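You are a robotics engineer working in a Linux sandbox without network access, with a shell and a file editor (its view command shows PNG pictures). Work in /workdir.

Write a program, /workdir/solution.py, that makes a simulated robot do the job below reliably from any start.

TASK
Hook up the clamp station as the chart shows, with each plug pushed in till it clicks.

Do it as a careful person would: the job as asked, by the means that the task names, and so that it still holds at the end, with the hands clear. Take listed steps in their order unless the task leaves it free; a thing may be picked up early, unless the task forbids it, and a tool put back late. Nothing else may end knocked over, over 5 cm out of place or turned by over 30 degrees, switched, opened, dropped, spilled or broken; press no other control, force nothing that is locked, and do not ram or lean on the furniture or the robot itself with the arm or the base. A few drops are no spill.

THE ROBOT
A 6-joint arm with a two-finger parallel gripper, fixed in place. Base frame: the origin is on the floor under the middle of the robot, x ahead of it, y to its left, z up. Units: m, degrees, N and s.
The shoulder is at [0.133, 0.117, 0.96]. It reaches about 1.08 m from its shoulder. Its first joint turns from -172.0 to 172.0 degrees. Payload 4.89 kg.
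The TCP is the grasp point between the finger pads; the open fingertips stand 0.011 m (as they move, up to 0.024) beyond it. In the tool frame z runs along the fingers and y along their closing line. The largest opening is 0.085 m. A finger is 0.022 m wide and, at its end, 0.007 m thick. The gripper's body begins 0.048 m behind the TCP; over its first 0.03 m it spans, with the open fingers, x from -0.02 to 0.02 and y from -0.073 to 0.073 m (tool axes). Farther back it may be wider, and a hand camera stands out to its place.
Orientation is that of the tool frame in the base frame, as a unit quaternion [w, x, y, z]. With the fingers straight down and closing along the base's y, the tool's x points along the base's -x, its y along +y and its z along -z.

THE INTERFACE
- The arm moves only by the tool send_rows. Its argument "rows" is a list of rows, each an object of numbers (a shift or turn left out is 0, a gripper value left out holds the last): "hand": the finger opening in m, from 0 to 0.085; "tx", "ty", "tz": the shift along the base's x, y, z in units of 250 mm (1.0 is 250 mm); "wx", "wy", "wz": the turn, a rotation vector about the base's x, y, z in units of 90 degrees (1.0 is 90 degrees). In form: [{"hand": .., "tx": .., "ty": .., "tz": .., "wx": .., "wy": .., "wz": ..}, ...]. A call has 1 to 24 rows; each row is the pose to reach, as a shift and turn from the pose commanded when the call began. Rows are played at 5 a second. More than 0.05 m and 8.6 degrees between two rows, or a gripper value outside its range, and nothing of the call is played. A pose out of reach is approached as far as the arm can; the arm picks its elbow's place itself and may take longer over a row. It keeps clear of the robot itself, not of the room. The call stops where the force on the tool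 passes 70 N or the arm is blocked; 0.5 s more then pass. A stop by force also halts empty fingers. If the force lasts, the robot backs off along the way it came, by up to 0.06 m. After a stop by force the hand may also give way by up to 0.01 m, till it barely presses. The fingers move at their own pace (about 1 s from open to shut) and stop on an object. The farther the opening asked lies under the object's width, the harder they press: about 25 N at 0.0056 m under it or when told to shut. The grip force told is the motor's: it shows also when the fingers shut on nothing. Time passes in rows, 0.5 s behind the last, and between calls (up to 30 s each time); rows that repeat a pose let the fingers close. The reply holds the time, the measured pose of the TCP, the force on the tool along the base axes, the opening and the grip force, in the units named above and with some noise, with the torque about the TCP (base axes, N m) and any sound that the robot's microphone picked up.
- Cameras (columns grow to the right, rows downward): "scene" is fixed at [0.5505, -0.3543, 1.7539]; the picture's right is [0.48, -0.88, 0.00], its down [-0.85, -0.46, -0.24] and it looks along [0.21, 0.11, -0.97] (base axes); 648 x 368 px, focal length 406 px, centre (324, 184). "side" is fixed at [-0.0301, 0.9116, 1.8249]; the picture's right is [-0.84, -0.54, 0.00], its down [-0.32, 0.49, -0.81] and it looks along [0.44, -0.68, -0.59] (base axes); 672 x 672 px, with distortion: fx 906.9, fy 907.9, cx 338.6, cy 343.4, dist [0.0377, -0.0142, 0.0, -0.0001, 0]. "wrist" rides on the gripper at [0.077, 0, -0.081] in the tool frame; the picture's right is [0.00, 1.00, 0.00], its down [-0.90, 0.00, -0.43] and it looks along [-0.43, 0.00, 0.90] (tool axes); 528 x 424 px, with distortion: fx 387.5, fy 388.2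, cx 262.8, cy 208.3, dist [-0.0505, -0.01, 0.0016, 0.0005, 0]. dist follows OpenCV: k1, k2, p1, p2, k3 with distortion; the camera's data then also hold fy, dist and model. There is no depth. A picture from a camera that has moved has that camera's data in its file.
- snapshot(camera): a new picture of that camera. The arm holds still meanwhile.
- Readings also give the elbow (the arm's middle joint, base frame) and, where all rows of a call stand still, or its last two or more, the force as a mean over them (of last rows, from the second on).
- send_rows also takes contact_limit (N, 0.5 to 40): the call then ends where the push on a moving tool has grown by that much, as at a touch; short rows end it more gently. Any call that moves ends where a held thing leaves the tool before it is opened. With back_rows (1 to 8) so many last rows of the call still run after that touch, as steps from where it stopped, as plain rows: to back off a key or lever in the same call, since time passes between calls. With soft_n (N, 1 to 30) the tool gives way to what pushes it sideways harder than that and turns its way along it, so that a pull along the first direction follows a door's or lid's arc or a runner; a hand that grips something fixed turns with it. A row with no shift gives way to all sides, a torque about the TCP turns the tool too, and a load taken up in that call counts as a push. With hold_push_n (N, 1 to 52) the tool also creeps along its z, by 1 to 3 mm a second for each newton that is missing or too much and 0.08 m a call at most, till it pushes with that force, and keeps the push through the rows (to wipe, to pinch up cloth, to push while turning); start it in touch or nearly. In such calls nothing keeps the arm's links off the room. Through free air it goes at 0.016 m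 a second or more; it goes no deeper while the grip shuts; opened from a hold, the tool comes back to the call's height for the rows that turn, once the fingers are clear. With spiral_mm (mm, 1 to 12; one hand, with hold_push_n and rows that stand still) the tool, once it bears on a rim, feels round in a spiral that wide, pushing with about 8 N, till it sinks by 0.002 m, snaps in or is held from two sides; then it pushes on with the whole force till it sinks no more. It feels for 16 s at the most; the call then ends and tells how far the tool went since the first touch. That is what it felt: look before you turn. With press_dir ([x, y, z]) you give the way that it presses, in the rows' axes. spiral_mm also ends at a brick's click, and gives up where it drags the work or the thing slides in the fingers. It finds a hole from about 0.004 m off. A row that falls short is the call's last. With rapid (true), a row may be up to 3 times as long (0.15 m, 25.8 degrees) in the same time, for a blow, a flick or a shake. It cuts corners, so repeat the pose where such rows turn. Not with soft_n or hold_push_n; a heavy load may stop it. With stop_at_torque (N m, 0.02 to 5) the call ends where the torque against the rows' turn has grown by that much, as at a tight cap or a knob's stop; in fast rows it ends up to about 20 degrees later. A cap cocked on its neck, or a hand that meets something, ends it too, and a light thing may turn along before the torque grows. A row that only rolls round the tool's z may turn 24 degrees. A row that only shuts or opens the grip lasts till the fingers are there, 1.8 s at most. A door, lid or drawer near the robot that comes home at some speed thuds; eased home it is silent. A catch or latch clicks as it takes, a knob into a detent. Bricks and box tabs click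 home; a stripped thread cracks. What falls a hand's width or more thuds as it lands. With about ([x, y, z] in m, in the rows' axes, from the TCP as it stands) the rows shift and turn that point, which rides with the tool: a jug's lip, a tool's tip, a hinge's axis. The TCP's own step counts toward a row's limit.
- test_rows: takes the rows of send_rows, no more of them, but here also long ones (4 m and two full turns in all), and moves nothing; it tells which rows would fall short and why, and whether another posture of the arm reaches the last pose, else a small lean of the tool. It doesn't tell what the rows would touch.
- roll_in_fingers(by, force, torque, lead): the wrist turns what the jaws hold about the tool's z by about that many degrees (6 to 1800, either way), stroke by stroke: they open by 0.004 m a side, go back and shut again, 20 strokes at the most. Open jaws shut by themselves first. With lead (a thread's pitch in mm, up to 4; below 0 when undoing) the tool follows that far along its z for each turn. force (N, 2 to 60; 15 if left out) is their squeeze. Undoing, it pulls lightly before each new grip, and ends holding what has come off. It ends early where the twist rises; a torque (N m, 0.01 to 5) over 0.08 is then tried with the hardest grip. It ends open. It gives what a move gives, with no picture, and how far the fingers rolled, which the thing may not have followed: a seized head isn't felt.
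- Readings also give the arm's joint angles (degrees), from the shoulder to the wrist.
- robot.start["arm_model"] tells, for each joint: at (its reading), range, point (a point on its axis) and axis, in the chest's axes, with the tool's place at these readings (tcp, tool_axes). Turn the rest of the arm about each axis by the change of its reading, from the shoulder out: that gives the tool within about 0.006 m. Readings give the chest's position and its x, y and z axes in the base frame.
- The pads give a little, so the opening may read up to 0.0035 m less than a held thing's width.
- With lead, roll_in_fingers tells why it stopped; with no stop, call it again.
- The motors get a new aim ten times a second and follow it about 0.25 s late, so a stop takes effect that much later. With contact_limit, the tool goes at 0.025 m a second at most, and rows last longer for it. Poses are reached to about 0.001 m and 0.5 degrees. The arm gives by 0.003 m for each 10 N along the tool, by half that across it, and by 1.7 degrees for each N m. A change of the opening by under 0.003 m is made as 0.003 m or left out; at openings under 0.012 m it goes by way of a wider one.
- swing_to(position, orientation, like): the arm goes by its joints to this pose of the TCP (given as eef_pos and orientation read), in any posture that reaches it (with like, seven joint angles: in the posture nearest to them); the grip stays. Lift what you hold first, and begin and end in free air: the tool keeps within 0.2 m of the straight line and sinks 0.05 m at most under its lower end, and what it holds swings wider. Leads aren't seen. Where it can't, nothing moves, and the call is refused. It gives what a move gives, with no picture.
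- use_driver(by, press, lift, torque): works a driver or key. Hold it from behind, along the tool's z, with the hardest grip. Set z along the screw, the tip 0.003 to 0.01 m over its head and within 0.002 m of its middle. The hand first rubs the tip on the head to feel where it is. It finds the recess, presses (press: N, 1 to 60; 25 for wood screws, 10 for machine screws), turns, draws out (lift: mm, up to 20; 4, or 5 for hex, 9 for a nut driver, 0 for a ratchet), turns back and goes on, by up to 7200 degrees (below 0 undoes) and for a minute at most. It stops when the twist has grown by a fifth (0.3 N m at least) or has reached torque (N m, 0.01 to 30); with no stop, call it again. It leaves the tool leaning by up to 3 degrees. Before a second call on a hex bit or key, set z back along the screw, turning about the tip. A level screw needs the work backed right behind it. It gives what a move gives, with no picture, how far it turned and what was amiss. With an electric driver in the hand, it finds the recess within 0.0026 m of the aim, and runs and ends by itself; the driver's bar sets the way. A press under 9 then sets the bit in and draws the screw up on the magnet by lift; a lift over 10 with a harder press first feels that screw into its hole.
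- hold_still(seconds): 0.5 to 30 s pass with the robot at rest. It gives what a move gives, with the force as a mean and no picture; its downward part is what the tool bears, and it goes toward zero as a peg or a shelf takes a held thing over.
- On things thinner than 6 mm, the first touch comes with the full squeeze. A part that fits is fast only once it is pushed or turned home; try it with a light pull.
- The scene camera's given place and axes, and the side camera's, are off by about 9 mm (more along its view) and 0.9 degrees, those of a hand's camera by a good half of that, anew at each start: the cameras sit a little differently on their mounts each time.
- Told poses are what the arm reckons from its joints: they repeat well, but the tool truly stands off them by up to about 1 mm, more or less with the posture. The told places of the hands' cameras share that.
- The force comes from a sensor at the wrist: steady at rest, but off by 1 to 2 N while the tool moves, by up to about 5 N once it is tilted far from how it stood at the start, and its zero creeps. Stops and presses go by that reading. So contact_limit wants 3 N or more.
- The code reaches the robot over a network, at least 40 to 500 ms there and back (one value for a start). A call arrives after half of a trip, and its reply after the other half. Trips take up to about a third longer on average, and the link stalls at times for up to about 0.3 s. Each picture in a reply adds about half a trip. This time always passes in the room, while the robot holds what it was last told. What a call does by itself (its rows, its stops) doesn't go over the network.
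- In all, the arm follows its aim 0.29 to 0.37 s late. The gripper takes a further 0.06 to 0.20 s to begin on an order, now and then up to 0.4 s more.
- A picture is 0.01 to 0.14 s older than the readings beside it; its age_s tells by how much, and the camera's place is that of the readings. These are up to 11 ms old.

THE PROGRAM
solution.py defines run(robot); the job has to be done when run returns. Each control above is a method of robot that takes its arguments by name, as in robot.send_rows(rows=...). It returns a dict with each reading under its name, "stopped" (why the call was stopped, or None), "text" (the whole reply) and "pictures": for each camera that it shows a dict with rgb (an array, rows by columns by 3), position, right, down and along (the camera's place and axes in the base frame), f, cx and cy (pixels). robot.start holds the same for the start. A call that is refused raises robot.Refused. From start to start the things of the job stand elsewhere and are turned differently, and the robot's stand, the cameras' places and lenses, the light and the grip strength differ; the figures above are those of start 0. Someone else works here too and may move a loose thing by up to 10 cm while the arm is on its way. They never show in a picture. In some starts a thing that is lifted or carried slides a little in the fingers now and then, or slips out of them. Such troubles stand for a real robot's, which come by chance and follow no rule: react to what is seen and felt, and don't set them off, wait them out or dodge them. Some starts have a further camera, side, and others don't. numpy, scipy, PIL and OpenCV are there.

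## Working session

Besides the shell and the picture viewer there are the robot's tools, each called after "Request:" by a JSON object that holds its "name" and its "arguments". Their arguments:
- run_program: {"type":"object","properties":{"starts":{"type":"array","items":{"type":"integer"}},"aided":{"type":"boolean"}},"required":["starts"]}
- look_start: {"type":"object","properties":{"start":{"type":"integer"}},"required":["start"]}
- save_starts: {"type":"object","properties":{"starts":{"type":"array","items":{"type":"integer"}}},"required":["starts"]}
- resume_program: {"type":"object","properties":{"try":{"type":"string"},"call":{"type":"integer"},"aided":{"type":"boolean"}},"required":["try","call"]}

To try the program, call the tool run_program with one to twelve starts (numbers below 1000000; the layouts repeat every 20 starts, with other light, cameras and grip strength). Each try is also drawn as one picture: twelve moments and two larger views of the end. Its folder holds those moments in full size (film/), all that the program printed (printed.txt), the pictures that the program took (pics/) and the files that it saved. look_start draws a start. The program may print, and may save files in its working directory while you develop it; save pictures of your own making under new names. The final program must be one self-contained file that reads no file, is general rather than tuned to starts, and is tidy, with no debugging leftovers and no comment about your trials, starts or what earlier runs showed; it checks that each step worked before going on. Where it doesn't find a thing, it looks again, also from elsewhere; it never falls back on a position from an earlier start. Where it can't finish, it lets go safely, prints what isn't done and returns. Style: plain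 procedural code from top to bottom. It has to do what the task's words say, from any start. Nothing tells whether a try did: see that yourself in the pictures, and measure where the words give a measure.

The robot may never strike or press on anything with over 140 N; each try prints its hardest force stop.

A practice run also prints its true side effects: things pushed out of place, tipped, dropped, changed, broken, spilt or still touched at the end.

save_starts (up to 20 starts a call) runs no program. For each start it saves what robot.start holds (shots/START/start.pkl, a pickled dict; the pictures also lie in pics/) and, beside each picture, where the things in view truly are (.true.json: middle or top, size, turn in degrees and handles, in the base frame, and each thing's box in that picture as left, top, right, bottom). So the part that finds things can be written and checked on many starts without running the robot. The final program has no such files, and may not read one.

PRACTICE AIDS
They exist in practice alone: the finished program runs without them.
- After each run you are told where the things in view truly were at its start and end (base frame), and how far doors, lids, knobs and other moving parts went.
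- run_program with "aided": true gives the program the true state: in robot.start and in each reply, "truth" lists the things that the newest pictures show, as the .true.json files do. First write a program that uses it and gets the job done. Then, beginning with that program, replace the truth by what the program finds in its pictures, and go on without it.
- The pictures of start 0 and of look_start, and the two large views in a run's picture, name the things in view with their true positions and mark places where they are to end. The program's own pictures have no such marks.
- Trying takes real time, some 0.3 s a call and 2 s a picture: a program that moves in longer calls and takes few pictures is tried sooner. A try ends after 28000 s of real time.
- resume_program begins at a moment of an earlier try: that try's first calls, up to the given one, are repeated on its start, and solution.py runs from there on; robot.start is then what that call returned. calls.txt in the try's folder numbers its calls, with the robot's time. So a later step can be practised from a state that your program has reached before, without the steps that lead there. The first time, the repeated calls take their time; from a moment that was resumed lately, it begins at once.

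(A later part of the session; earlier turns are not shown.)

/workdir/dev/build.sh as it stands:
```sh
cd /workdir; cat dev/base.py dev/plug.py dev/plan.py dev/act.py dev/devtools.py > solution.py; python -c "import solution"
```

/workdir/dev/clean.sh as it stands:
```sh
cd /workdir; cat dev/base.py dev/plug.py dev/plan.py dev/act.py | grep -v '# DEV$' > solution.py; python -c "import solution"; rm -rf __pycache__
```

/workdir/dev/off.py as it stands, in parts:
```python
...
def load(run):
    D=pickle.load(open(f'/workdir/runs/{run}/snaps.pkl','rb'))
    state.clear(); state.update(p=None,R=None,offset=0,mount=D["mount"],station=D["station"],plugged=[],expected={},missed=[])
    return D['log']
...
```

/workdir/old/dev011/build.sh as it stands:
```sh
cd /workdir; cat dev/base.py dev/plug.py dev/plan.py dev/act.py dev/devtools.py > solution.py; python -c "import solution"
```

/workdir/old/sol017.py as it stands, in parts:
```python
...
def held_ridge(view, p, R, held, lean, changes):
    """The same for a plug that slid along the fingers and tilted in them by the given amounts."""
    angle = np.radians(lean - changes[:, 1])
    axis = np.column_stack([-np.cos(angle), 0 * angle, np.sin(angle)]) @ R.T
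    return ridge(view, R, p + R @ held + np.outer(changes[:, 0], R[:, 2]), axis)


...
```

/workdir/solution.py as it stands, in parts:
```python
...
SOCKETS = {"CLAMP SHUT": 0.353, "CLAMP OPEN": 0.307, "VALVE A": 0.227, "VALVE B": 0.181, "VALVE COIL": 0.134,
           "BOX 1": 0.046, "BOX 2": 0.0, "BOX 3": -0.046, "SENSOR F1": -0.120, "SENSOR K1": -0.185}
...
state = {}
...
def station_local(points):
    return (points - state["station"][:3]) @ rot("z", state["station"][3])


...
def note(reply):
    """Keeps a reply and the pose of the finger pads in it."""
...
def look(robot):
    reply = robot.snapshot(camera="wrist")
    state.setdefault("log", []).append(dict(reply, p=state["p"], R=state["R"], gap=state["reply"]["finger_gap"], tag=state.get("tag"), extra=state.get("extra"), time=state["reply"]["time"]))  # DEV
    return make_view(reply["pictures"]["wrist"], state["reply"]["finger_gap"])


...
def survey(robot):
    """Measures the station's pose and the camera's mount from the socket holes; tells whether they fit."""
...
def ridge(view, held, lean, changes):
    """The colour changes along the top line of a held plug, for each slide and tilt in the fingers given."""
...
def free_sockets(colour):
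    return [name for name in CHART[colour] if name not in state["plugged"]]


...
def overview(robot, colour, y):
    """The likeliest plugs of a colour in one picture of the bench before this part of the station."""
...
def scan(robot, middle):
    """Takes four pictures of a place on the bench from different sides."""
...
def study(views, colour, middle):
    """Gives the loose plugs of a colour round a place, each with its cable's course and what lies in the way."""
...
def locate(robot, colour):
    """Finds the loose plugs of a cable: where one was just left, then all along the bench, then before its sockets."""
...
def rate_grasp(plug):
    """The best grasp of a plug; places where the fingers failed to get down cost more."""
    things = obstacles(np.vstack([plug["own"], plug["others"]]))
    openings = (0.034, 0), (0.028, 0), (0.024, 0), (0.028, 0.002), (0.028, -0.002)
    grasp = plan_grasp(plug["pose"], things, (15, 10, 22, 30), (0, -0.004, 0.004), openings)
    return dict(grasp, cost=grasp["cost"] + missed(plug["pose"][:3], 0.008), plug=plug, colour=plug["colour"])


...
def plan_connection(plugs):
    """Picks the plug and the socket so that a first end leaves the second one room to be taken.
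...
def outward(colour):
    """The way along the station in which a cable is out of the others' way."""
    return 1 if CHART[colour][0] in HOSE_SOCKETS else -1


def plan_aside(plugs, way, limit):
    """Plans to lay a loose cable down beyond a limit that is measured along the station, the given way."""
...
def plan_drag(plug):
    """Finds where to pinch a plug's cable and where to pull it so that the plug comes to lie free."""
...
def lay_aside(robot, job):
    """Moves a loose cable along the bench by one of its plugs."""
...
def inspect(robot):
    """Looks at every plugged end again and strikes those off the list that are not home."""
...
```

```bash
    if plan is None or plan["cost"] > 45:
        return False
    state["expected"][colour] = wanted["pose"][:3]
    drag(robot, colour, plan)
    return True


def hook_up(robot, colour):
    """Connects both ends of a cable, looking anew after each step."""
    uncovered = moved = lost = 0
    for _ in range(12):
        if not free_sockets(colour) or lost > 3:
            return
        plugs = locate(robot, colour)
        if not plugs:
            log("NO JOB", colour)  # DEV
            print(f"No loose {colour} plug is in sight; looking along the bench's edge.")
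            lost += 1
            plan = plan_fetch(robot, colour)
            if plan:
                drag(robot, colour, plan)
            continue
        job, wanted = plan_connection(plugs)
        if uncovered < 3 and uncover(robot, plugs):
            uncovered += 1
        elif moved < 4 and job["total"] > 15 + 3 * moved and wanted["cost"] > 8 and make_room(robot, plugs, wanted):
            moved += 1
        elif job["cost"] < 45:
            connect(robot, job)
        else:
            print(f"The fingers have no room at the {colour} plug.")
            return


def standing_out(views, colour, name):
    """How far the plug in a socket is seen to stand out from home; far if it isn't seen there."""
    poses = np.tile(seated_pose(name), (15, 1))
    poses[:, :3] -= np.outer(np.arange(15) / 1000, direction(state["station"][3], 0))
    scores = pose_score(views, colour, poses)
    pose, edges = fit_edges(views, colour, poses[np.argmax(scores)], [0.003, 0.002, 0.002, 5, 5])
    log(f"  seen {name} short {(HOME - station_local(pose[:3])[0]) * 1000:.1f} sc {scores.max():.2f} e {edges:.2f}", loc(pose), truth_err(colour, poses[0]))  # DEV
    return HOME - station_local(pose[:3])[0] if scores.max() + edges / 4 > 0.8 else 0.02


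def inspect(robot):
    """Looks at every plugged end again and strikes those off the list that are not home."""
    colour_of = {name: colour for colour, ends in CHART.items() for name in ends}
    seen = {}
    for names in (list(SOCKETS)[:4], list(SOCKETS)[4:7], list(SOCKETS)[7:]):
        views = scan(robot, station_point([-0.05, np.mean([SOCKETS[name] for name in names]), 0]))
        seen.update({name: standing_out(views, colour_of[name], name) for name in names if name in state["plugged"]})
    usual = np.clip(np.median([0, *seen.values()]), -0.001, 0.001)
    for name, short in seen.items():
        if short - usual > 0.0011:
            log("CHECK failed", name)  # DEV
            print(f"The {colour_of[name]} plug does not look home in {name}.")
            state["plugged"].remove(name)
            state["expected"][colour_of[name]] = seated_pose(name)[:3]


def run(robot):
    state.clear()
    state.update(offset=0.0, plugged=[], expected={}, missed=[])
    note(robot.start)
    try:
        if not survey(robot):
            print("Not done: the station's sockets were not found, nothing is connected.")
            return
        for _ in range(3):
            for colour in CHART:
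                hook_up(robot, colour)
            inspect(robot)
            if len(state["plugged"]) == len(SOCKETS):
                print("Done: all ten plugs are home.")
                return
    except robot.Refused as refusal:
        print("The robot refused a call:", refusal)
        grip(robot, 0.026)
        if "station" in state:
            withdraw(robot)
    print("Not done:", ", ".join(f"{colour} plug into {name}" for colour in CHART for name in free_sockets(colour)))
EOF
sh dev/clean.sh; awk 'length>120{print FILENAME": "FNR": "length}' solution.py; wc -l solution.py; sh dev/build.sh; cat dev/off.py
```

```text
1218 solution.py
import sys,pickle,cv2,numpy as np
sys.path.insert(0,'/workdir')
import solution as S
from solution import *
def load(run):
    D=pickle.load(open(f'/workdir/runs/{run}/snaps.pkl','rb'))
    state.clear(); state.update(p=None,R=None,offset=0,mount=D["mount"],station=D["station"],plugged=[],expected={},missed=[])
    return D['log']
def view(L,i):
    make_view(L[max(0,i-1)]['pictures']['wrist'])
    state.update(p=L[i]["p"],R=L[i]["R"]); return make_view(L[i]['pictures']['wrist'],L[i]['gap'])
BGR=dict(red=(0,0,255),blue=(255,80,0),grey=(140,140,140),yellow=(0,220,255),green=(0,180,0))
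def draw_map(cables,plugs,middle):
    im=np.full((424,528,3),255,np.uint8)
    m=station_local(middle)
    def px(p):
        l=station_local(p); return np.stack([264+(l[...,1]-m[1])*1700, 230+(l[...,0]-m[0])*1400],-1).astype(int), np.stack([264+(l[...,1]-m[1])*1700, 420-(l[...,2]+0.052)*1400],-1).astype(int)
    for c,P in cables.items():
        for q in px(P):
            for u,v in q: cv2.circle(im,(int(u),int(v)),1,BGR[c],-1)
    for p in plugs:
        if 'path' in p:
            for q in px(p['path']): cv2.polylines(im,[q.astype(np.int32)],False,(255,0,255),1)
        a=direction(*p['pose'][3:]); q=px(np.array([p['pose'][:3]-a*.02,p['pose'][:3]+a*.035]))
        for r in q: cv2.arrowedLine(im,tuple(map(int,r[0])),tuple(map(int,r[1])),(0,0,0),1)
    return im
def show_scan(L,i,colour,middle=None):
    V=[view(L,k) for k in range(i,i+(4 if L[i]['extra']['middle'] is L[min(i+3,len(L)-1)]['extra']['middle'] and L[min(i+3,len(L)-1)]['tag']=='scan' else 3))]
    ex=L[i].get('extra')
    if ex: middle=ex['middle']; state['plugged']=ex['plugged']
    P=study(V,colour,middle)
    state['text']=[]
    if P:
        job,w=plan_connection(P); print(i,*state['text'],job['socket'],round(job['total'],1),'lean',job['lean'])
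        d=plan_drag(w['plug']) if job['total']>15 else None
        if d: print('   drag',loc(d['place']),'->',loc(d['goal']),'turn',round(d['turn']),'cost',round(d['cost'],1))
    else: print(i,'none')
    st=state['study']
    return np.hstack([np.clip(v['rgb'][:,:,::-1],0,255).astype(np.uint8) for v in V]+[draw_map(st['cables'],st['plugs'],middle)])
```

```bash
cd /workdir; cat > dev/regress.py <<'EOF'
import sys,pickle,importlib.util,numpy as np,warnings,time
warnings.simplefilter('error')
def mod(p):
    s=importlib.util.spec_from_file_location('m'+str(abs(hash(p))),p); m=importlib.util.module_from_spec(s); s.loader.exec_module(m); return m
A,B=mod('/workdir/old/sol017.py'),mod('/workdir/solution.py')
np.set_printoptions(suppress=True,precision=4,linewidth=200)
class Fake:
    def __init__(s,L,M): s.L,s.i,s.M=L,0,M
    def snapshot(s,camera):
        r=s.L[s.i]; s.i+=1; s.M.state.update(p=r['p'],R=r['R'],reply=dict(finger_gap=r['gap'],time=0)); return dict(pictures=r['pictures'])
for run in sys.argv[1:]:
    D=pickle.load(open(f'/workdir/runs/{run}/snaps.pkl','rb')); L=D['log']; out=[]
    for M in (A,B):
        t=time.time(); res={}
        M.move=lambda *a,**k:None
        M.state.clear(); M.state.update(offset=0.0,plugged=[],expected={},missed=[],p=L[0]['p'],R=L[0]['R'])
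        F=Fake(L,M); M.survey(F); res['survey']=np.r_[M.state['station'],M.state['mount'],M.state['offset']]
        i=10
        while i<len(L):
            tag=L[i]['tag']; F.i=i
            if tag.startswith('over'):
                P=M.overview(F,tag.split()[1],0.07); res[i,'over']=np.ravel([p['pose'] for p in P]); i+=1
            elif tag=='scan':
                ex=L[i]['extra']; M.state['plugged']=list(ex['plugged']); V=M.scan(F,ex['middle'])
                for c in [c for c in M.COLOURS if M.free_sockets(c)][:1]:
                    P=M.study(V,c,ex['middle'])
                    if P:
                        j,w=M.plan_connection(P); d=M.plan_drag(w['plug']) if i%3==0 else None; a=M.plan_aside(P,M.outward(c),0.05)
                        res[i,'job']=np.r_[j['pose'],j['total'],j['lean'],M.SOCKETS[j['socket']],len(P),sum(len(p['under']) for p in P)]
                        res[i,'drag']=np.r_[d['end'],d['cost'],d['turn']] if d else np.zeros(1)
                        res[i,'aside']=np.r_[a['goal'],a['total'],a['side']] if a else np.zeros(1)
                i+=4
            elif tag=='pre' and 'job' in L[i]:
                j=L[i]['job']; ch=np.array([(0,0),(0.002,5.),(0.005,-8)]); v=M.look(F)
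                res[i,'ridge']=(M.held_ridge(v,L[i]['p'],L[i]['R'],j['held'],j['lean'],ch) if M is A else M.ridge(v,j['held'],j['lean'],ch))@j['ridge']; i+=1
            else: i+=1
        F.i=len(L)-12; M.state.update(plugged=list(M.SOCKETS),text=[]); M.inspect(F)
        res['insp']=np.array([float(l.split('short ')[1].split()[0]) for l in M.state['text'] if 'short' in l])
        out.append(res); print(run,round(time.time()-t),len(res),end=' | ')
    bad=[k for k in out[0] if k not in out[1] or out[0][k].shape!=out[1][k].shape or not np.allclose(out[0][k],out[1][k],atol=2e-3)]
    print('differ:',len(bad))
    for k in bad[:6]: print('  ',k,out[0][k],out[1].get(k))
EOF
python dev/regress.py 017_start104 017_start121 017_start128
```

```text
017_start104 22 63 | 017_start104 23 63 | differ: 7
   (11, 'job') [  0.7327  -0.0776   0.7484 -21.7852  -0.3229   0.1525  15.       0.181    2.       0.    ] [  0.7327  -0.0776   0.7484 -21.7861  -0.325    0.1525  15.       0.181    2.       0.    ]
   (19, 'job') [  0.858   -0.0691   0.7479 -22.7892  -0.5112  16.3359  30.       0.353    1.       0.    ] [  0.858   -0.0691   0.7479 -22.7777  -0.4829  16.3189  30.       0.353    1.       0.    ]
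   (19, 'aside') [-0.07    0.2346 -0.042  15.5458 -1.    ] [-0.07    0.2346 -0.042  15.5288 -1.    ]
   (51, 'job') [ 0.7911 -0.1494  0.7484 18.423   0.0688  0.0962 15.      0.134   2.      1.    ] [ 0.7911 -0.1494  0.7484 18.426   0.1227  0.0962 15.      0.134   2.      1.    ]
   (51, 'drag') [  0.7217  -0.1495   0.7701   2.4    -18.3353] [  0.7217  -0.1495   0.7701   2.4    -18.3383]
   (70, 'job') [ 0.8013 -0.1479  0.7488 37.0289  0.2332 13.1669 30.      0.134   1.      0.    ] [ 0.8013 -0.1479  0.7488 37.0332  0.2521 13.1524 30.      0.134   1.      0.    ]
017_start121 22 58 | 017_start121 22 58 | differ: 6
   (36, 'job') [ 0.8084  0.1017  0.7486 19.2426  0.4927 11.424  30.      0.227   1.      0.    ] [ 0.8084  0.1017  0.7486 19.2428  0.4899 11.4254 30.      0.227   1.      0.    ]
   (45, 'job') [  0.6985  -0.1414   0.7487 -29.7691  -0.1237   0.339   15.       0.       2.       0.    ] [  0.6985  -0.1414   0.7487 -29.7693  -0.1173   0.339   15.       0.       2.       0.    ]
   (53, 'job') [  0.8106  -0.1516   0.7485 -17.9637   0.9779  23.4872  30.       0.134    1.       0.    ] [  0.8106  -0.1516   0.7485 -17.9607   0.9636  23.5211  30.       0.134    1.       0.    ]
   (53, 'aside') [-0.07   -0.125  -0.042  26.8094  1.    ] [-0.07   -0.125  -0.042  26.8433  1.    ]
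   (96, 'job') [  0.5985  -0.0287   0.7485 105.3535   0.9931   0.1267  15.       0.134    1.       0.    ] [  0.5985  -0.0287   0.7485 105.3601   1.0151   0.1267  15.       0.134    1.       0.    ]
   (130, 'job') [ 0.7908 -0.4224  0.7483 -6.5814 -0.4853  2.0117 15.     -0.046   1.      0.    ] [ 0.7908 -0.4224  0.7483 -6.5735 -0.5024  2.0117 15.     -0.046   1.      0.    ]
017_start128 25 60 | 017_start128 26 60 | differ: 12
   (11, 'job') [ 0.6738  0.0171  0.7491 -1.3867 -0.1826  0.1164 15.      0.181   2.      1.    ] [ 0.6738  0.0171  0.7491 -1.3903 -0.1794  0.1164 15.      0.181   2.      1.    ]
   (31, 'job') [ 0.674   0.0171  0.7489 -1.3119 -0.6798  0.1159 15.      0.181   2.      0.    ] [ 0.674   0.0171  0.7489 -1.3117 -0.6828  0.1159 15.      0.181   2.      0.    ]
   (55, 'job') [ 0.6534  0.183   0.7489 40.5509 -1.5638 32.9977 15.      0.307   1.      0.    ] [ 0.6534  0.183   0.7489 40.5518 -1.5591 32.9947 15.      0.307   1.      0.    ]
   (55, 'aside') [-0.07    0.3885 -0.042  37.9241 -1.    ] [-0.07    0.3885 -0.042  37.9211 -1.    ]
   (61, 'job') [  0.684    0.0706   0.7491 -19.4468   0.0573  11.7503  30.       0.307    1.       0.    ] [  0.684    0.0706   0.7491 -19.4408   0.0389  11.7554  30.       0.307    1.       0.    ]
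   (61, 'aside') [-0.07    0.2761 -0.042  13.4584 -1.    ] [-0.07    0.2761 -0.042  13.4632 -1.    ]Exception ignored in: <_io.FileIO name='/workdir/runs/017_start104/snaps.pkl' mode='rb' closefd=True>
Traceback (most recent call last):
  File "/workdir/dev/regress.py", line 12, in <module>
    D=pickle.load(open(f'/workdir/runs/{run}/snaps.pkl','rb')); L=D['log']; out=[]
ResourceWarning: unclosed file <_io.BufferedReader name='/workdir/runs/017_start104/snaps.pkl'>
Exception ignored in: <_io.FileIO name='/workdir/runs/017_start121/snaps.pkl' mode='rb' closefd=True>
Traceback (most recent call last):
  File "/workdir/dev/regress.py", line 12, in <module>
    D=pickle.load(open(f'/workdir/runs/{run}/snaps.pkl','rb')); L=D['log']; out=[]
ResourceWarning: unclosed file <_io.BufferedReader name='/workdir/runs/017_start121/snaps.pkl'>
Exception ignored in: <_io.FileIO name='/workdir/runs/017_start128/snaps.pkl' mode='rb' closefd=True>
Traceback (most recent call last):
  File "/workdir/dev/regress.py", line 12, in <module>
    D=pickle.load(open(f'/workdir/runs/{run}/snaps.pkl','rb')); L=D['log']; out=[]
ResourceWarning: unclosed file <_io.BufferedReader name='/workdir/runs/017_start128/snaps.pkl'>
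```

```bash
cd /workdir; sh dev/clean.sh; grep -n -i 'log(\|truth\|DEV\|"tag"\|open(' solution.py | grep -v 'np.log'; cp solution.py old/sol018_clean.py
```

```text
(no output)
```

Request:
{"name": "run_program", "arguments": {"starts": [140,142,143,145,147,149,151,152,153,154,155,156], "aided": false}}

```text
start 140: the program ran to its end; ended at 605 s after 371 calls; force stops 0; side effects: none; picture: runs/018_start140/film.png
truly, at the start (base frame, m): blue hose middle [0.653, 0.16, 0.744]; blue plug middle [0.757, 0.138, 0.748], turned -122.0 degrees; blue plug middle [0.719, 0.076, 0.748], turned -121.0 degrees; red hose middle [0.615, -0.106, 0.744]; red plug middle [0.702, -0.043, 0.748], turned -74.0 degrees; red plug middle [0.722, -0.112, 0.748], turned -73.0 degrees; grey lead middle [0.7, -0.199, 0.744]; grey plug middle [0.8, -0.166, 0.748], turned -92.0 degrees; grey plug middle [0.797, -0.238, 0.748], turned -92.0 degrees; yellow lead middle [0.633, -0.348, 0.744]; yellow plug middle [0.73, -0.306, 0.748], turned -86.0 degrees; yellow plug middle [0.735, -0.377, 0.748], turned -86.0 degrees; green lead middle [0.655, -0.495, 0.744]; green plug middle [0.754, -0.459, 0.748], turned -90.0 degrees; green plug middle [0.754, -0.531, 0.748], turned -90.0 degrees
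truly, at the end (base frame, m): blue hose middle [0.72, -0.007, 0.78]; blue plug middle [0.82, 0.032, 0.792], turned -90.0 degrees; blue plug middle [0.82, -0.048, 0.792], turned -90.0 degrees; red hose middle [0.726, -0.007, 0.781]; red plug middle [0.82, 0.078, 0.792], turned -89.0 degrees; red plug middle [0.82, -0.093, 0.792], turned -92.0 degrees; grey lead middle [0.724, -0.208, 0.776]; grey plug middle [0.819, -0.141, 0.792], turned -90.0 degrees; grey plug middle [0.818, -0.275, 0.792], turned -90.0 degrees; yellow lead middle [0.726, -0.314, 0.779]; yellow plug middle [0.818, -0.229, 0.792], turned -90.0 degrees; yellow plug middle [0.818, -0.395, 0.792], turned -90.0 degrees; green lead middle [0.738, -0.386, 0.778]; green plug middle [0.818, -0.46, 0.792], turned -90.0 degrees; green plug middle [0.819, -0.321, 0.792], turned -90.0 degrees
Done: all ten plugs are home.

start 142: the program ran to its end; ended at 689 s after 396 calls; force stops 0; side effects: none; picture: runs/018_start142/film.png
truly, at the start (base frame, m): blue hose middle [0.523, 0.109, 0.742]; blue plug middle [0.628, 0.091, 0.748], turned -119.0 degrees; blue plug middle [0.594, 0.028, 0.749], turned -119.0 degrees; red hose middle [0.612, -0.073, 0.744]; red plug middle [0.698, -0.009, 0.748], turned -73.0 degrees; red plug middle [0.719, -0.078, 0.748], turned -73.0 degrees; grey lead middle [0.568, -0.201, 0.744]; grey plug middle [0.67, -0.175, 0.748], turned -96.0 degrees; grey plug middle [0.663, -0.247, 0.748], turned -96.0 degrees; yellow lead middle [0.635, -0.308, 0.744]; yellow plug middle [0.741, -0.305, 0.748], turned -108.0 degrees; yellow plug middle [0.718, -0.373, 0.748], turned -108.0 degrees; green lead middle [0.571, -0.478, 0.744]; green plug middle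 [0.662, -0.424, 0.748], turned -79.0 degrees; green plug middle [0.675, -0.495, 0.748], turned -79.0 degrees
truly, at the end (base frame, m): blue hose middle [0.67, -0.011, 0.784]; blue plug middle [0.77, 0.032, 0.792], turned -89.0 degrees; blue plug middle [0.77, -0.048, 0.792], turned -90.0 degrees; red hose middle [0.677, -0.008, 0.779]; red plug middle [0.77, 0.078, 0.792], turned -90.0 degrees; red plug middle [0.77, -0.094, 0.792], turned -91.0 degrees; grey lead middle [0.674, -0.207, 0.776]; grey plug middle [0.768, -0.141, 0.792], turned -90.0 degrees; grey plug middle [0.768, -0.275, 0.793], turned -90.0 degrees; yellow lead middle [0.676, -0.313, 0.779]; yellow plug middle [0.768, -0.229, 0.792], turned -90.0 degrees; yellow plug middle [0.768, -0.395, 0.792], turned -90.0 degrees; green lead middle [0.691, -0.384, 0.779]; green plug middle [0.768, -0.46, 0.792], turned -90.0 degrees; green plug middle [0.768, -0.321, 0.792], turned -90.0 degrees
The grey plug did not click into VALVE COIL.
Done: all ten plugs are home.

start 143: the program ran to its end; ended at 646 s after 356 calls; force stops 0; side effects: none; picture: runs/018_start143/film.png
truly, at the start (base frame, m): blue hose middle [0.514, 0.129, 0.744]; blue plug middle [0.621, 0.138, 0.748], turned -105.0 degrees; blue plug middle [0.602, 0.068, 0.748], turned -105.0 degrees; red hose middle [0.469, -0.03, 0.744]; red plug middle [0.573, -0.002, 0.748], turned -95.0 degrees; red plug middle [0.567, -0.074, 0.748], turned -95.0 degrees; grey lead middle [0.512, -0.124, 0.744]; grey plug middle [0.617, -0.122, 0.748], turned -109.0 degrees; grey plug middle [0.594, -0.19, 0.748], turned -109.0 degrees; yellow lead middle [0.517, -0.274, 0.744]; yellow plug middle [0.622, -0.262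, 0.748], turned -104.0 degrees; yellow plug middle [0.605, -0.332, 0.748], turned -104.0 degrees; green lead middle [0.515, -0.421, 0.744]; green plug middle [0.621, -0.423, 0.748], turned -111.0 degrees; green plug middle [0.595, -0.49, 0.748], turned -111.0 degrees
truly, at the end (base frame, m): blue hose middle [0.57, 0.043, 0.781]; blue plug middle [0.67, 0.082, 0.792], turned -90.0 degrees; blue plug middle [0.67, 0.002, 0.792], turned -90.0 degrees; red hose middle [0.576, 0.042, 0.782]; red plug middle [0.67, 0.128, 0.792], turned -89.0 degrees; red plug middle [0.67, -0.044, 0.792], turned -91.0 degrees; grey lead middle [0.575, -0.157, 0.773]; grey plug middle [0.668, -0.091, 0.792], turned -90.0 degrees; grey plug middle [0.668, -0.225, 0.792], turned -90.0 degrees; yellow lead middle [0.578, -0.26, 0.775]; yellow plug middle [0.669, -0.179, 0.792], turned -90.0 degrees; yellow plug middle [0.668, -0.345, 0.792], turned -90.0 degrees; green lead middle [0.59, -0.321, 0.772]; green plug middle [0.668, -0.41, 0.792], turned -90.0 degrees; green plug middle [0.668, -0.271, 0.792], turned -90.0 degrees
Done: all ten plugs are home.

start 145: the program ran to its end; ended at 563 s after 329 calls; force stops 0; side effects: none; picture: runs/018_start145/film.png
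truly, at the start (base frame, m): blue hose middle [0.582, 0.235, 0.744]; blue plug middle [0.686, 0.259, 0.748], turned -96.0 degrees; blue plug middle [0.678, 0.188, 0.748], turned -96.0 degrees; red hose middle [0.653, 0.064, 0.744]; red plug middle [0.753, 0.101, 0.748], turned -90.0 degrees; red plug middle [0.754, 0.029, 0.748], turned -90.0 degrees; grey lead middle [0.639, -0.054, 0.744]; grey plug middle [0.741, -0.027, 0.748], turned -95.0 degrees; grey plug middle [0.734, -0.099, 0.748], turned -95.0 degrees; yellow lead middle [0.645, -0.187, 0.744]; yellow plug middle [0.748, -0.165, 0.748], turned -98.0 degrees; yellow plug middle [0.738, -0.236, 0.748], turned -98.0 degrees; green lead middle [0.646, -0.321, 0.744]; green plug middle [0.747, -0.29, 0.748], turned -93.0 degrees; green plug middle [0.744, -0.362, 0.748], turned -93.0 degrees
truly, at the end (base frame, m): blue hose middle [0.72, 0.143, 0.781]; blue plug middle [0.82, 0.182, 0.792], turned -90.0 degrees; blue plug middle [0.82, 0.102, 0.792], turned -90.0 degrees; red hose middle [0.726, 0.142, 0.782]; red plug middle [0.82, 0.228, 0.792], turned -89.0 degrees; red plug middle [0.82, 0.056, 0.792], turned -91.0 degrees; grey lead middle [0.725, -0.059, 0.774]; grey plug middle [0.818, 0.009, 0.792], turned -90.0 degrees; grey plug middle [0.818, -0.125, 0.792], turned -90.0 degrees; yellow lead middle [0.726, -0.163, 0.78]; yellow plug middle [0.819, -0.079, 0.792], turned -90.0 degrees; yellow plug middle [0.818, -0.245, 0.792], turned -90.0 degrees; green lead middle [0.741, -0.233, 0.78]; green plug middle [0.818, -0.31, 0.792], turned -90.0 degrees; green plug middle [0.818, -0.171, 0.792], turned -90.0 degrees
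Done: all ten plugs are home.

start 147: the program ran to its end; ended at 612 s after 328 calls; force stops 0; side effects: none; picture: runs/018_start147/film.png
truly, at the start (base frame, m): blue hose middle [0.574, 0.063, 0.744]; blue plug middle [0.676, 0.093, 0.748], turned -94.0 degrees; blue plug middle [0.672, 0.021, 0.748], turned -93.0 degrees; red hose middle [0.576, -0.073, 0.744]; red plug middle [0.671, -0.024, 0.748], turned -83.0 degrees; red plug middle [0.681, -0.096, 0.748], turned -83.0 degrees; grey lead middle [0.625, -0.211, 0.744]; grey plug middle [0.707, -0.146, 0.748], turned -72.0 degrees; grey plug middle [0.73, -0.215, 0.748], turned -72.0 degrees; yellow lead middle [0.588, -0.303, 0.744]; yellow plug middle [0.692, -0.282, 0.748], turned -98.0 degrees; yellow plug middle [0.681, -0.354, 0.748], turned -98.0 degrees; green lead middle [0.638, -0.487, 0.744]; green plug middle [0.722, -0.424, 0.748], turned -73.0 degrees; green plug middle [0.743, -0.492, 0.748], turned -73.0 degrees
truly, at the end (base frame, m): blue hose middle [0.67, -0.007, 0.781]; blue plug middle [0.77, 0.032, 0.792], turned -90.0 degrees; blue plug middle [0.77, -0.048, 0.792], turned -90.0 degrees; red hose middle [0.676, -0.008, 0.781]; red plug middle [0.77, 0.078, 0.792], turned -89.0 degrees; red plug middle [0.77, -0.094, 0.792], turned -91.0 degrees; grey lead middle [0.674, -0.207, 0.776]; grey plug middle [0.768, -0.141, 0.792], turned -90.0 degrees; grey plug middle [0.769, -0.275, 0.792], turned -90.0 degrees; yellow lead middle [0.676, -0.314, 0.778]; yellow plug middle [0.769, -0.229, 0.792], turned -90.0 degrees; yellow plug middle [0.768, -0.395, 0.792], turned -90.0 degrees; green lead middle [0.691, -0.382, 0.78]; green plug middle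 [0.768, -0.46, 0.792], turned -90.0 degrees; green plug middle [0.769, -0.321, 0.792], turned -90.0 degrees
Done: all ten plugs are home.

start 149: the program ran to its end; ended at 679 s after 329 calls; force stops 0; side effects: none; picture: runs/018_start149/film.png
truly, at the start (base frame, m): blue hose middle [0.46, 0.168, 0.744]; blue plug middle [0.562, 0.138, 0.748], turned -126.0 degrees; blue plug middle [0.52, 0.08, 0.748], turned -126.0 degrees; red hose middle [0.522, -0.004, 0.744]; red plug middle [0.627, 0.015, 0.748], turned -99.0 degrees; red plug middle [0.616, -0.056, 0.748], turned -99.0 degrees; grey lead middle [0.508, -0.193, 0.744]; grey plug middle [0.578, -0.118, 0.748], turned -63.0 degrees; grey plug middle [0.615, -0.179, 0.748], turned -64.0 degrees; yellow lead middle [0.518, -0.304, 0.744]; yellow plug middle [0.616, -0.256, 0.748], turned -82.0 degrees; yellow plug middle [0.617, -0.328, 0.748], turned -83.0 degrees; green lead middle [0.508, -0.44, 0.744]; green plug middle [0.605, -0.398, 0.748], turned -87.0 degrees; green plug middle [0.609, -0.47, 0.748], turned -86.0 degrees
truly, at the end (base frame, m): blue hose middle [0.571, 0.043, 0.78]; blue plug middle [0.67, 0.082, 0.792], turned -90.0 degrees; blue plug middle [0.67, 0.002, 0.792], turned -90.0 degrees; red hose middle [0.577, 0.042, 0.781]; red plug middle [0.67, 0.128, 0.792], turned -89.0 degrees; red plug middle [0.67, -0.044, 0.792], turned -91.0 degrees; grey lead middle [0.574, -0.157, 0.776]; grey plug middle [0.669, -0.091, 0.792], turned -90.0 degrees; grey plug middle [0.668, -0.225, 0.792], turned -90.0 degrees; yellow lead middle [0.576, -0.263, 0.781]; yellow plug middle [0.669, -0.179, 0.792], turned -90.0 degrees; yellow plug middle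 [0.668, -0.345, 0.793], turned -90.0 degrees; green lead middle [0.589, -0.336, 0.779]; green plug middle [0.668, -0.41, 0.792], turned -90.0 degrees; green plug middle [0.668, -0.271, 0.792], turned -90.0 degrees
Done: all ten plugs are home.

start 151: the program ran to its end; ended at 655 s after 347 calls; force stops 0; side effects: none; picture: runs/018_start151/film.png
truly, at the start (base frame, m): blue hose middle [0.504, 0.073, 0.738]; blue plug middle [0.587, 0.14, 0.749], turned -71.0 degrees; blue plug middle [0.61, 0.071, 0.748], turned -71.0 degrees; red hose middle [0.58, -0.057, 0.744]; red plug middle [0.662, 0.011, 0.748], turned -70.0 degrees; red plug middle [0.687, -0.056, 0.748], turned -70.0 degrees; grey lead middle [0.626, -0.177, 0.744]; grey plug middle [0.722, -0.134, 0.748], turned -86.0 degrees; grey plug middle [0.727, -0.206, 0.748], turned -86.0 degrees; yellow lead middle [0.619, -0.324, 0.744]; yellow plug middle [0.701, -0.257, 0.748], turned -71.0 degrees; yellow plug middle [0.725, -0.325, 0.748], turned -71.0 degrees; green lead middle [0.614, -0.489, 0.744]; green plug middle [0.691, -0.417, 0.748], turned -67.0 degrees; green plug middle [0.719, -0.484, 0.748], turned -67.0 degrees
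truly, at the end (base frame, m): blue hose middle [0.67, 0.043, 0.78]; blue plug middle [0.77, 0.082, 0.792], turned -90.0 degrees; blue plug middle [0.77, 0.002, 0.792], turned -90.0 degrees; red hose middle [0.676, 0.042, 0.781]; red plug middle [0.77, 0.127, 0.792], turned -89.0 degrees; red plug middle [0.77, -0.044, 0.792], turned -91.0 degrees; grey lead middle [0.674, -0.159, 0.776]; grey plug middle [0.768, -0.091, 0.793], turned -89.0 degrees; grey plug middle [0.768, -0.225, 0.792], turned -90.0 degrees; yellow lead middle [0.676, -0.263, 0.781]; yellow plug middle [0.768, -0.179, 0.792], turned -90.0 degrees; yellow plug middle [0.768, -0.345, 0.792], turned -90.0 degrees; green lead middle [0.689, -0.336, 0.779]; green plug middle [0.768, -0.41, 0.792], turned -90.0 degrees; green plug middle [0.768, -0.271, 0.792], turned -90.0 degrees
Done: all ten plugs are home.

start 152: the program ran to its end; ended at 642 s after 394 calls; force stops 0; side effects: none; picture: runs/018_start152/film.png
truly, at the start (base frame, m): blue hose middle [0.66, 0.008, 0.744]; blue plug middle [0.751, 0.063, 0.748], turned -79.0 degrees; blue plug middle [0.765, -0.008, 0.748], turned -79.0 degrees; red hose middle [0.688, -0.131, 0.744]; red plug middle [0.791, -0.099, 0.748], turned -92.0 degrees; red plug middle [0.788, -0.171, 0.748], turned -92.0 degrees; grey lead middle [0.632, -0.256, 0.744]; grey plug middle [0.728, -0.213, 0.748], turned -86.0 degrees; grey plug middle [0.733, -0.285, 0.748], turned -86.0 degrees; yellow lead middle [0.661, -0.398, 0.744]; yellow plug middle [0.755, -0.348, 0.748], turned -80.0 degrees; yellow plug middle [0.763, -0.418, 0.748], turned -82.0 degrees; green lead middle [0.621, -0.527, 0.744]; green plug middle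 [0.735, -0.491, 0.748], turned -92.0 degrees; green plug middle [0.686, -0.63, 0.748], turned -130.0 degrees
truly, at the end (base frame, m): blue hose middle [0.72, -0.057, 0.78]; blue plug middle [0.82, -0.018, 0.792], turned -90.0 degrees; blue plug middle [0.82, -0.098, 0.792], turned -90.0 degrees; red hose middle [0.727, -0.058, 0.781]; red plug middle [0.82, 0.028, 0.792], turned -90.0 degrees; red plug middle [0.82, -0.144, 0.792], turned -91.0 degrees; grey lead middle [0.728, -0.267, 0.772]; grey plug middle [0.818, -0.191, 0.792], turned -89.0 degrees; grey plug middle [0.818, -0.325, 0.791], turned -91.0 degrees; yellow lead middle [0.727, -0.363, 0.776]; yellow plug middle [0.818, -0.279, 0.792], turned -90.0 degrees; yellow plug middle [0.818, -0.445, 0.792], turned -90.0 degrees; green lead middle [0.724, -0.439, 0.777]; green plug middle [0.818, -0.371, 0.792], turned -90.0 degrees; green plug middle [0.818, -0.51, 0.792], turned -90.0 degrees
The red plug slipped out of the fingers.
Done: all ten plugs are home.

start 153: the program ran to its end; ended at 700 s after 393 calls; force stops 0; side effects: none; picture: runs/018_start153/film.png
truly, at the start (base frame, m): blue hose middle [0.516, 0.116, 0.744]; blue plug middle [0.605, 0.174, 0.748], turned -77.0 degrees; blue plug middle [0.622, 0.104, 0.748], turned -77.0 degrees; red hose middle [0.475, -0.051, 0.744]; red plug middle [0.557, 0.018, 0.748], turned -70.0 degrees; red plug middle [0.582, -0.049, 0.748], turned -70.0 degrees; grey lead middle [0.486, -0.187, 0.744]; grey plug middle [0.576, -0.132, 0.748], turned -79.0 degrees; grey plug middle [0.59, -0.202, 0.748], turned -79.0 degrees; yellow lead middle [0.496, -0.315, 0.744]; yellow plug middle [0.588, -0.265, 0.748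], turned -81.0 degrees; yellow plug middle [0.599, -0.336, 0.748], turned -81.0 degrees; green lead middle [0.487, -0.44, 0.744]; green plug middle [0.581, -0.393, 0.748], turned -83.0 degrees; green plug middle [0.59, -0.464, 0.748], turned -83.0 degrees
truly, at the end (base frame, m): blue hose middle [0.57, 0.043, 0.781]; blue plug middle [0.67, 0.082, 0.792], turned -90.0 degrees; blue plug middle [0.67, 0.002, 0.792], turned -90.0 degrees; red hose middle [0.576, 0.042, 0.781]; red plug middle [0.67, 0.127, 0.792], turned -89.0 degrees; red plug middle [0.67, -0.043, 0.792], turned -91.0 degrees; grey lead middle [0.574, -0.159, 0.775]; grey plug middle [0.668, -0.091, 0.792], turned -90.0 degrees; grey plug middle [0.668, -0.225, 0.792], turned -90.0 degrees; yellow lead middle [0.576, -0.263, 0.78]; yellow plug middle [0.668, -0.179, 0.792], turned -90.0 degrees; yellow plug middle [0.668, -0.345, 0.792], turned -90.0 degrees; green lead middle [0.588, -0.336, 0.78]; green plug middle [0.668, -0.41, 0.792], turned -90.0 degrees; green plug middle [0.668, -0.271, 0.792], turned -90.0 degrees
The fingers met something on their way down to the red plug.
Done: all ten plugs are home.

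start 154: the program ran to its end; ended at 664 s after 347 calls; force stops 0; side effects: none; picture: runs/018_start154/film.png
truly, at the start (base frame, m): blue hose middle [0.73, 0.244, 0.744]; blue plug middle [0.836, 0.233, 0.748], turned -115.0 degrees; blue plug middle [0.805, 0.168, 0.748], turned -115.0 degrees; red hose middle [0.708, 0.037, 0.744]; red plug middle [0.793, 0.102, 0.748], turned -72.0 degrees; red plug middle [0.815, 0.033, 0.748], turned -72.0 degrees; grey lead middle [0.708, -0.122, 0.744]; grey plug middle [0.803, -0.078, 0.748], turned -85.0 degrees; grey plug middle [0.81, -0.15, 0.748], turned -85.0 degrees; yellow lead middle [0.721, -0.218, 0.744]; yellow plug middle [0.825, -0.194, 0.748], turned -97.0 degrees; yellow plug middle [0.815, -0.266, 0.748], turned -97.0 degrees; green lead middle [0.64, -0.337, 0.743]; green plug middle [0.744, -0.32, 0.748], turned -100.0 degrees; green plug middle [0.732, -0.39, 0.748], turned -100.0 degrees
truly, at the end (base frame, m): blue hose middle [0.771, 0.093, 0.779]; blue plug middle [0.87, 0.132, 0.792], turned -90.0 degrees; blue plug middle [0.87, 0.052, 0.792], turned -90.0 degrees; red hose middle [0.776, 0.092, 0.78]; red plug middle [0.87, 0.177, 0.792], turned -89.0 degrees; red plug middle [0.87, 0.006, 0.792], turned -92.0 degrees; grey lead middle [0.774, -0.109, 0.777]; grey plug middle [0.868, -0.041, 0.793], turned -89.0 degrees; grey plug middle [0.868, -0.175, 0.792], turned -90.0 degrees; yellow lead middle [0.776, -0.214, 0.78]; yellow plug middle [0.868, -0.129, 0.792], turned -90.0 degrees; yellow plug middle [0.868, -0.295, 0.792], turned -90.0 degrees; green lead middle [0.79, -0.284, 0.779]; green plug middle [0.868, -0.36, 0.792], turned -91.0 degrees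; green plug middle [0.868, -0.221, 0.792], turned -90.0 degrees
Done: all ten plugs are home.

start 155: the program ran to its end; ended at 663 s after 356 calls; force stops 0; side effects: none; picture: runs/018_start155/film.png
truly, at the start (base frame, m): blue hose middle [0.468, 0.224, 0.744]; blue plug middle [0.574, 0.226, 0.748], turned -109.0 degrees; blue plug middle [0.551, 0.157, 0.748], turned -109.0 degrees; red hose middle [0.426, 0.054, 0.743]; red plug middle [0.533, 0.056, 0.748], turned -109.0 degrees; red plug middle [0.51, -0.012, 0.748], turned -109.0 degrees; grey lead middle [0.503, -0.063, 0.744]; grey plug middle [0.605, -0.025, 0.748], turned -94.0 degrees; grey plug middle [0.6, -0.096, 0.748], turned -93.0 degrees; yellow lead middle [0.49, -0.18, 0.744]; yellow plug middle [0.595, -0.174, 0.748], turned -106.0 degrees; yellow plug middle [0.575, -0.243, 0.748], turned -106.0 degrees; green lead middle [0.485, -0.378, 0.744]; green plug middle [0.579, -0.329, 0.748], turned -83.0 degrees; green plug middle [0.588, -0.4, 0.748], turned -83.0 degrees
truly, at the end (base frame, m): blue hose middle [0.571, 0.094, 0.779]; blue plug middle [0.67, 0.132, 0.792], turned -90.0 degrees; blue plug middle [0.67, 0.052, 0.792], turned -90.0 degrees; red hose middle [0.577, 0.094, 0.78]; red plug middle [0.67, 0.177, 0.792], turned -89.0 degrees; red plug middle [0.67, 0.006, 0.792], turned -91.0 degrees; grey lead middle [0.575, -0.114, 0.775]; grey plug middle [0.668, -0.041, 0.792], turned -90.0 degrees; grey plug middle [0.668, -0.175, 0.792], turned -90.0 degrees; yellow lead middle [0.576, -0.214, 0.779]; yellow plug middle [0.668, -0.129, 0.792], turned -90.0 degrees; yellow plug middle [0.668, -0.295, 0.792], turned -90.0 degrees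; green lead middle [0.59, -0.285, 0.78]; green plug middle [0.668, -0.36, 0.792], turned -90.0 degrees; green plug middle [0.668, -0.221, 0.792], turned -90.0 degrees
Done: all ten plugs are home.

start 156: the program ran to its end; ended at 644 s after 349 calls; force stops 0; side effects: none; picture: runs/018_start156/film.png
truly, at the start (base frame, m): blue hose middle [0.635, 0.085, 0.744]; blue plug middle [0.74, 0.103, 0.748], turned -100.0 degrees; blue plug middle [0.728, 0.032, 0.748], turned -100.0 degrees; red hose middle [0.645, -0.049, 0.744]; red plug middle [0.752, -0.046, 0.748], turned -108.0 degrees; red plug middle [0.729, -0.115, 0.748], turned -108.0 degrees; grey lead middle [0.651, -0.229, 0.744]; grey plug middle [0.741, -0.175, 0.748], turned -79.0 degrees; grey plug middle [0.755, -0.245, 0.748], turned -79.0 degrees; yellow lead middle [0.668, -0.326, 0.744]; yellow plug middle [0.77, -0.299, 0.748], turned -95.0 degrees; yellow plug middle [0.763, -0.371, 0.748], turned -95.0 degrees; green lead middle [0.618, -0.505, 0.744]; green plug middle [0.699, -0.437, 0.748], turned -70.0 degrees; green plug middle [0.724, -0.504, 0.748], turned -70.0 degrees
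truly, at the end (base frame, m): blue hose middle [0.72, -0.007, 0.781]; blue plug middle [0.82, 0.032, 0.792], turned -90.0 degrees; blue plug middle [0.82, -0.048, 0.792], turned -90.0 degrees; red hose middle [0.727, -0.008, 0.782]; red plug middle [0.82, 0.077, 0.792], turned -90.0 degrees; red plug middle [0.82, -0.094, 0.792], turned -91.0 degrees; grey lead middle [0.724, -0.208, 0.774]; grey plug middle [0.818, -0.141, 0.792], turned -90.0 degrees; grey plug middle [0.818, -0.275, 0.792], turned -90.0 degrees; yellow lead middle [0.726, -0.314, 0.779]; yellow plug middle [0.818, -0.229, 0.792], turned -90.0 degrees; yellow plug middle [0.818, -0.395, 0.792], turned -90.0 degrees; green lead middle [0.738, -0.386, 0.779]; green plug middle [0.818, -0.46, 0.792], turned -90.0 degrees; green plug middle [0.818, -0.321, 0.792], turned -90.0 degrees
Done: all ten plugs are home.
```

```bash
cd /workdir; cat > dev/exp_scramble.py <<'EOF'


job_run = main


def main(robot):
    state.clear()
    state.update(offset=0.0, plugged=[], expected={}, missed=[])
    note(robot.start)
    survey(robot)
    random = np.random.default_rng(int(robot.start["pictures"]["wrist"]["rgb"].sum()))
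    row_order = ["green", "yellow", "grey", "red", "blue"]
    for k in random.choice(5, 2, replace=False):
        colour = row_order[k]
        way = 1 if k == 0 else -1 if k == 4 else random.choice([-1, 1])
        shift, dx, turn = way * random.uniform(0.04, 0.085), random.uniform(-0.04, 0.04), random.uniform(-15, 15)
        for leg in (0, 1):
            plugs = sorted(locate(robot, colour), key=lambda p: -way * station_local(p["pose"][:3])[1])
            if len(plugs) < 2:
                break
            plug = plugs[leg]
            x, y, _ = station_local(plug["pose"][:3])
            job = dict(rate_grasp(plug), goal=[np.clip(x + dx, -0.16, -0.045), y + shift, -0.04], side=-way,
                       yaw=np.clip(plug["pose"][3] + turn, -35, 35))
            if job["cost"] < 10:
                lay_aside(robot, job)
    for y in (-0.12, 0.25):
        overview(robot, "red", y)
    kept = {k: state[k] for k in ("log", "calls")}
    kept["text"] = [f"[{len(state['log'])}|{state['calls']}] NO JOB SCRAMBLED"]
    robot.start = dict(state["reply"])
    clear = state.clear
    globals()["state"] = type("S", (dict,), {"clear": lambda s: None})(kept)
    print("-- scrambled")
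    job_run(robot)
EOF
sh dev/build.sh; cat dev/exp_scramble.py >> solution.py; python -c "import solution"
```

```text
(no output)
```

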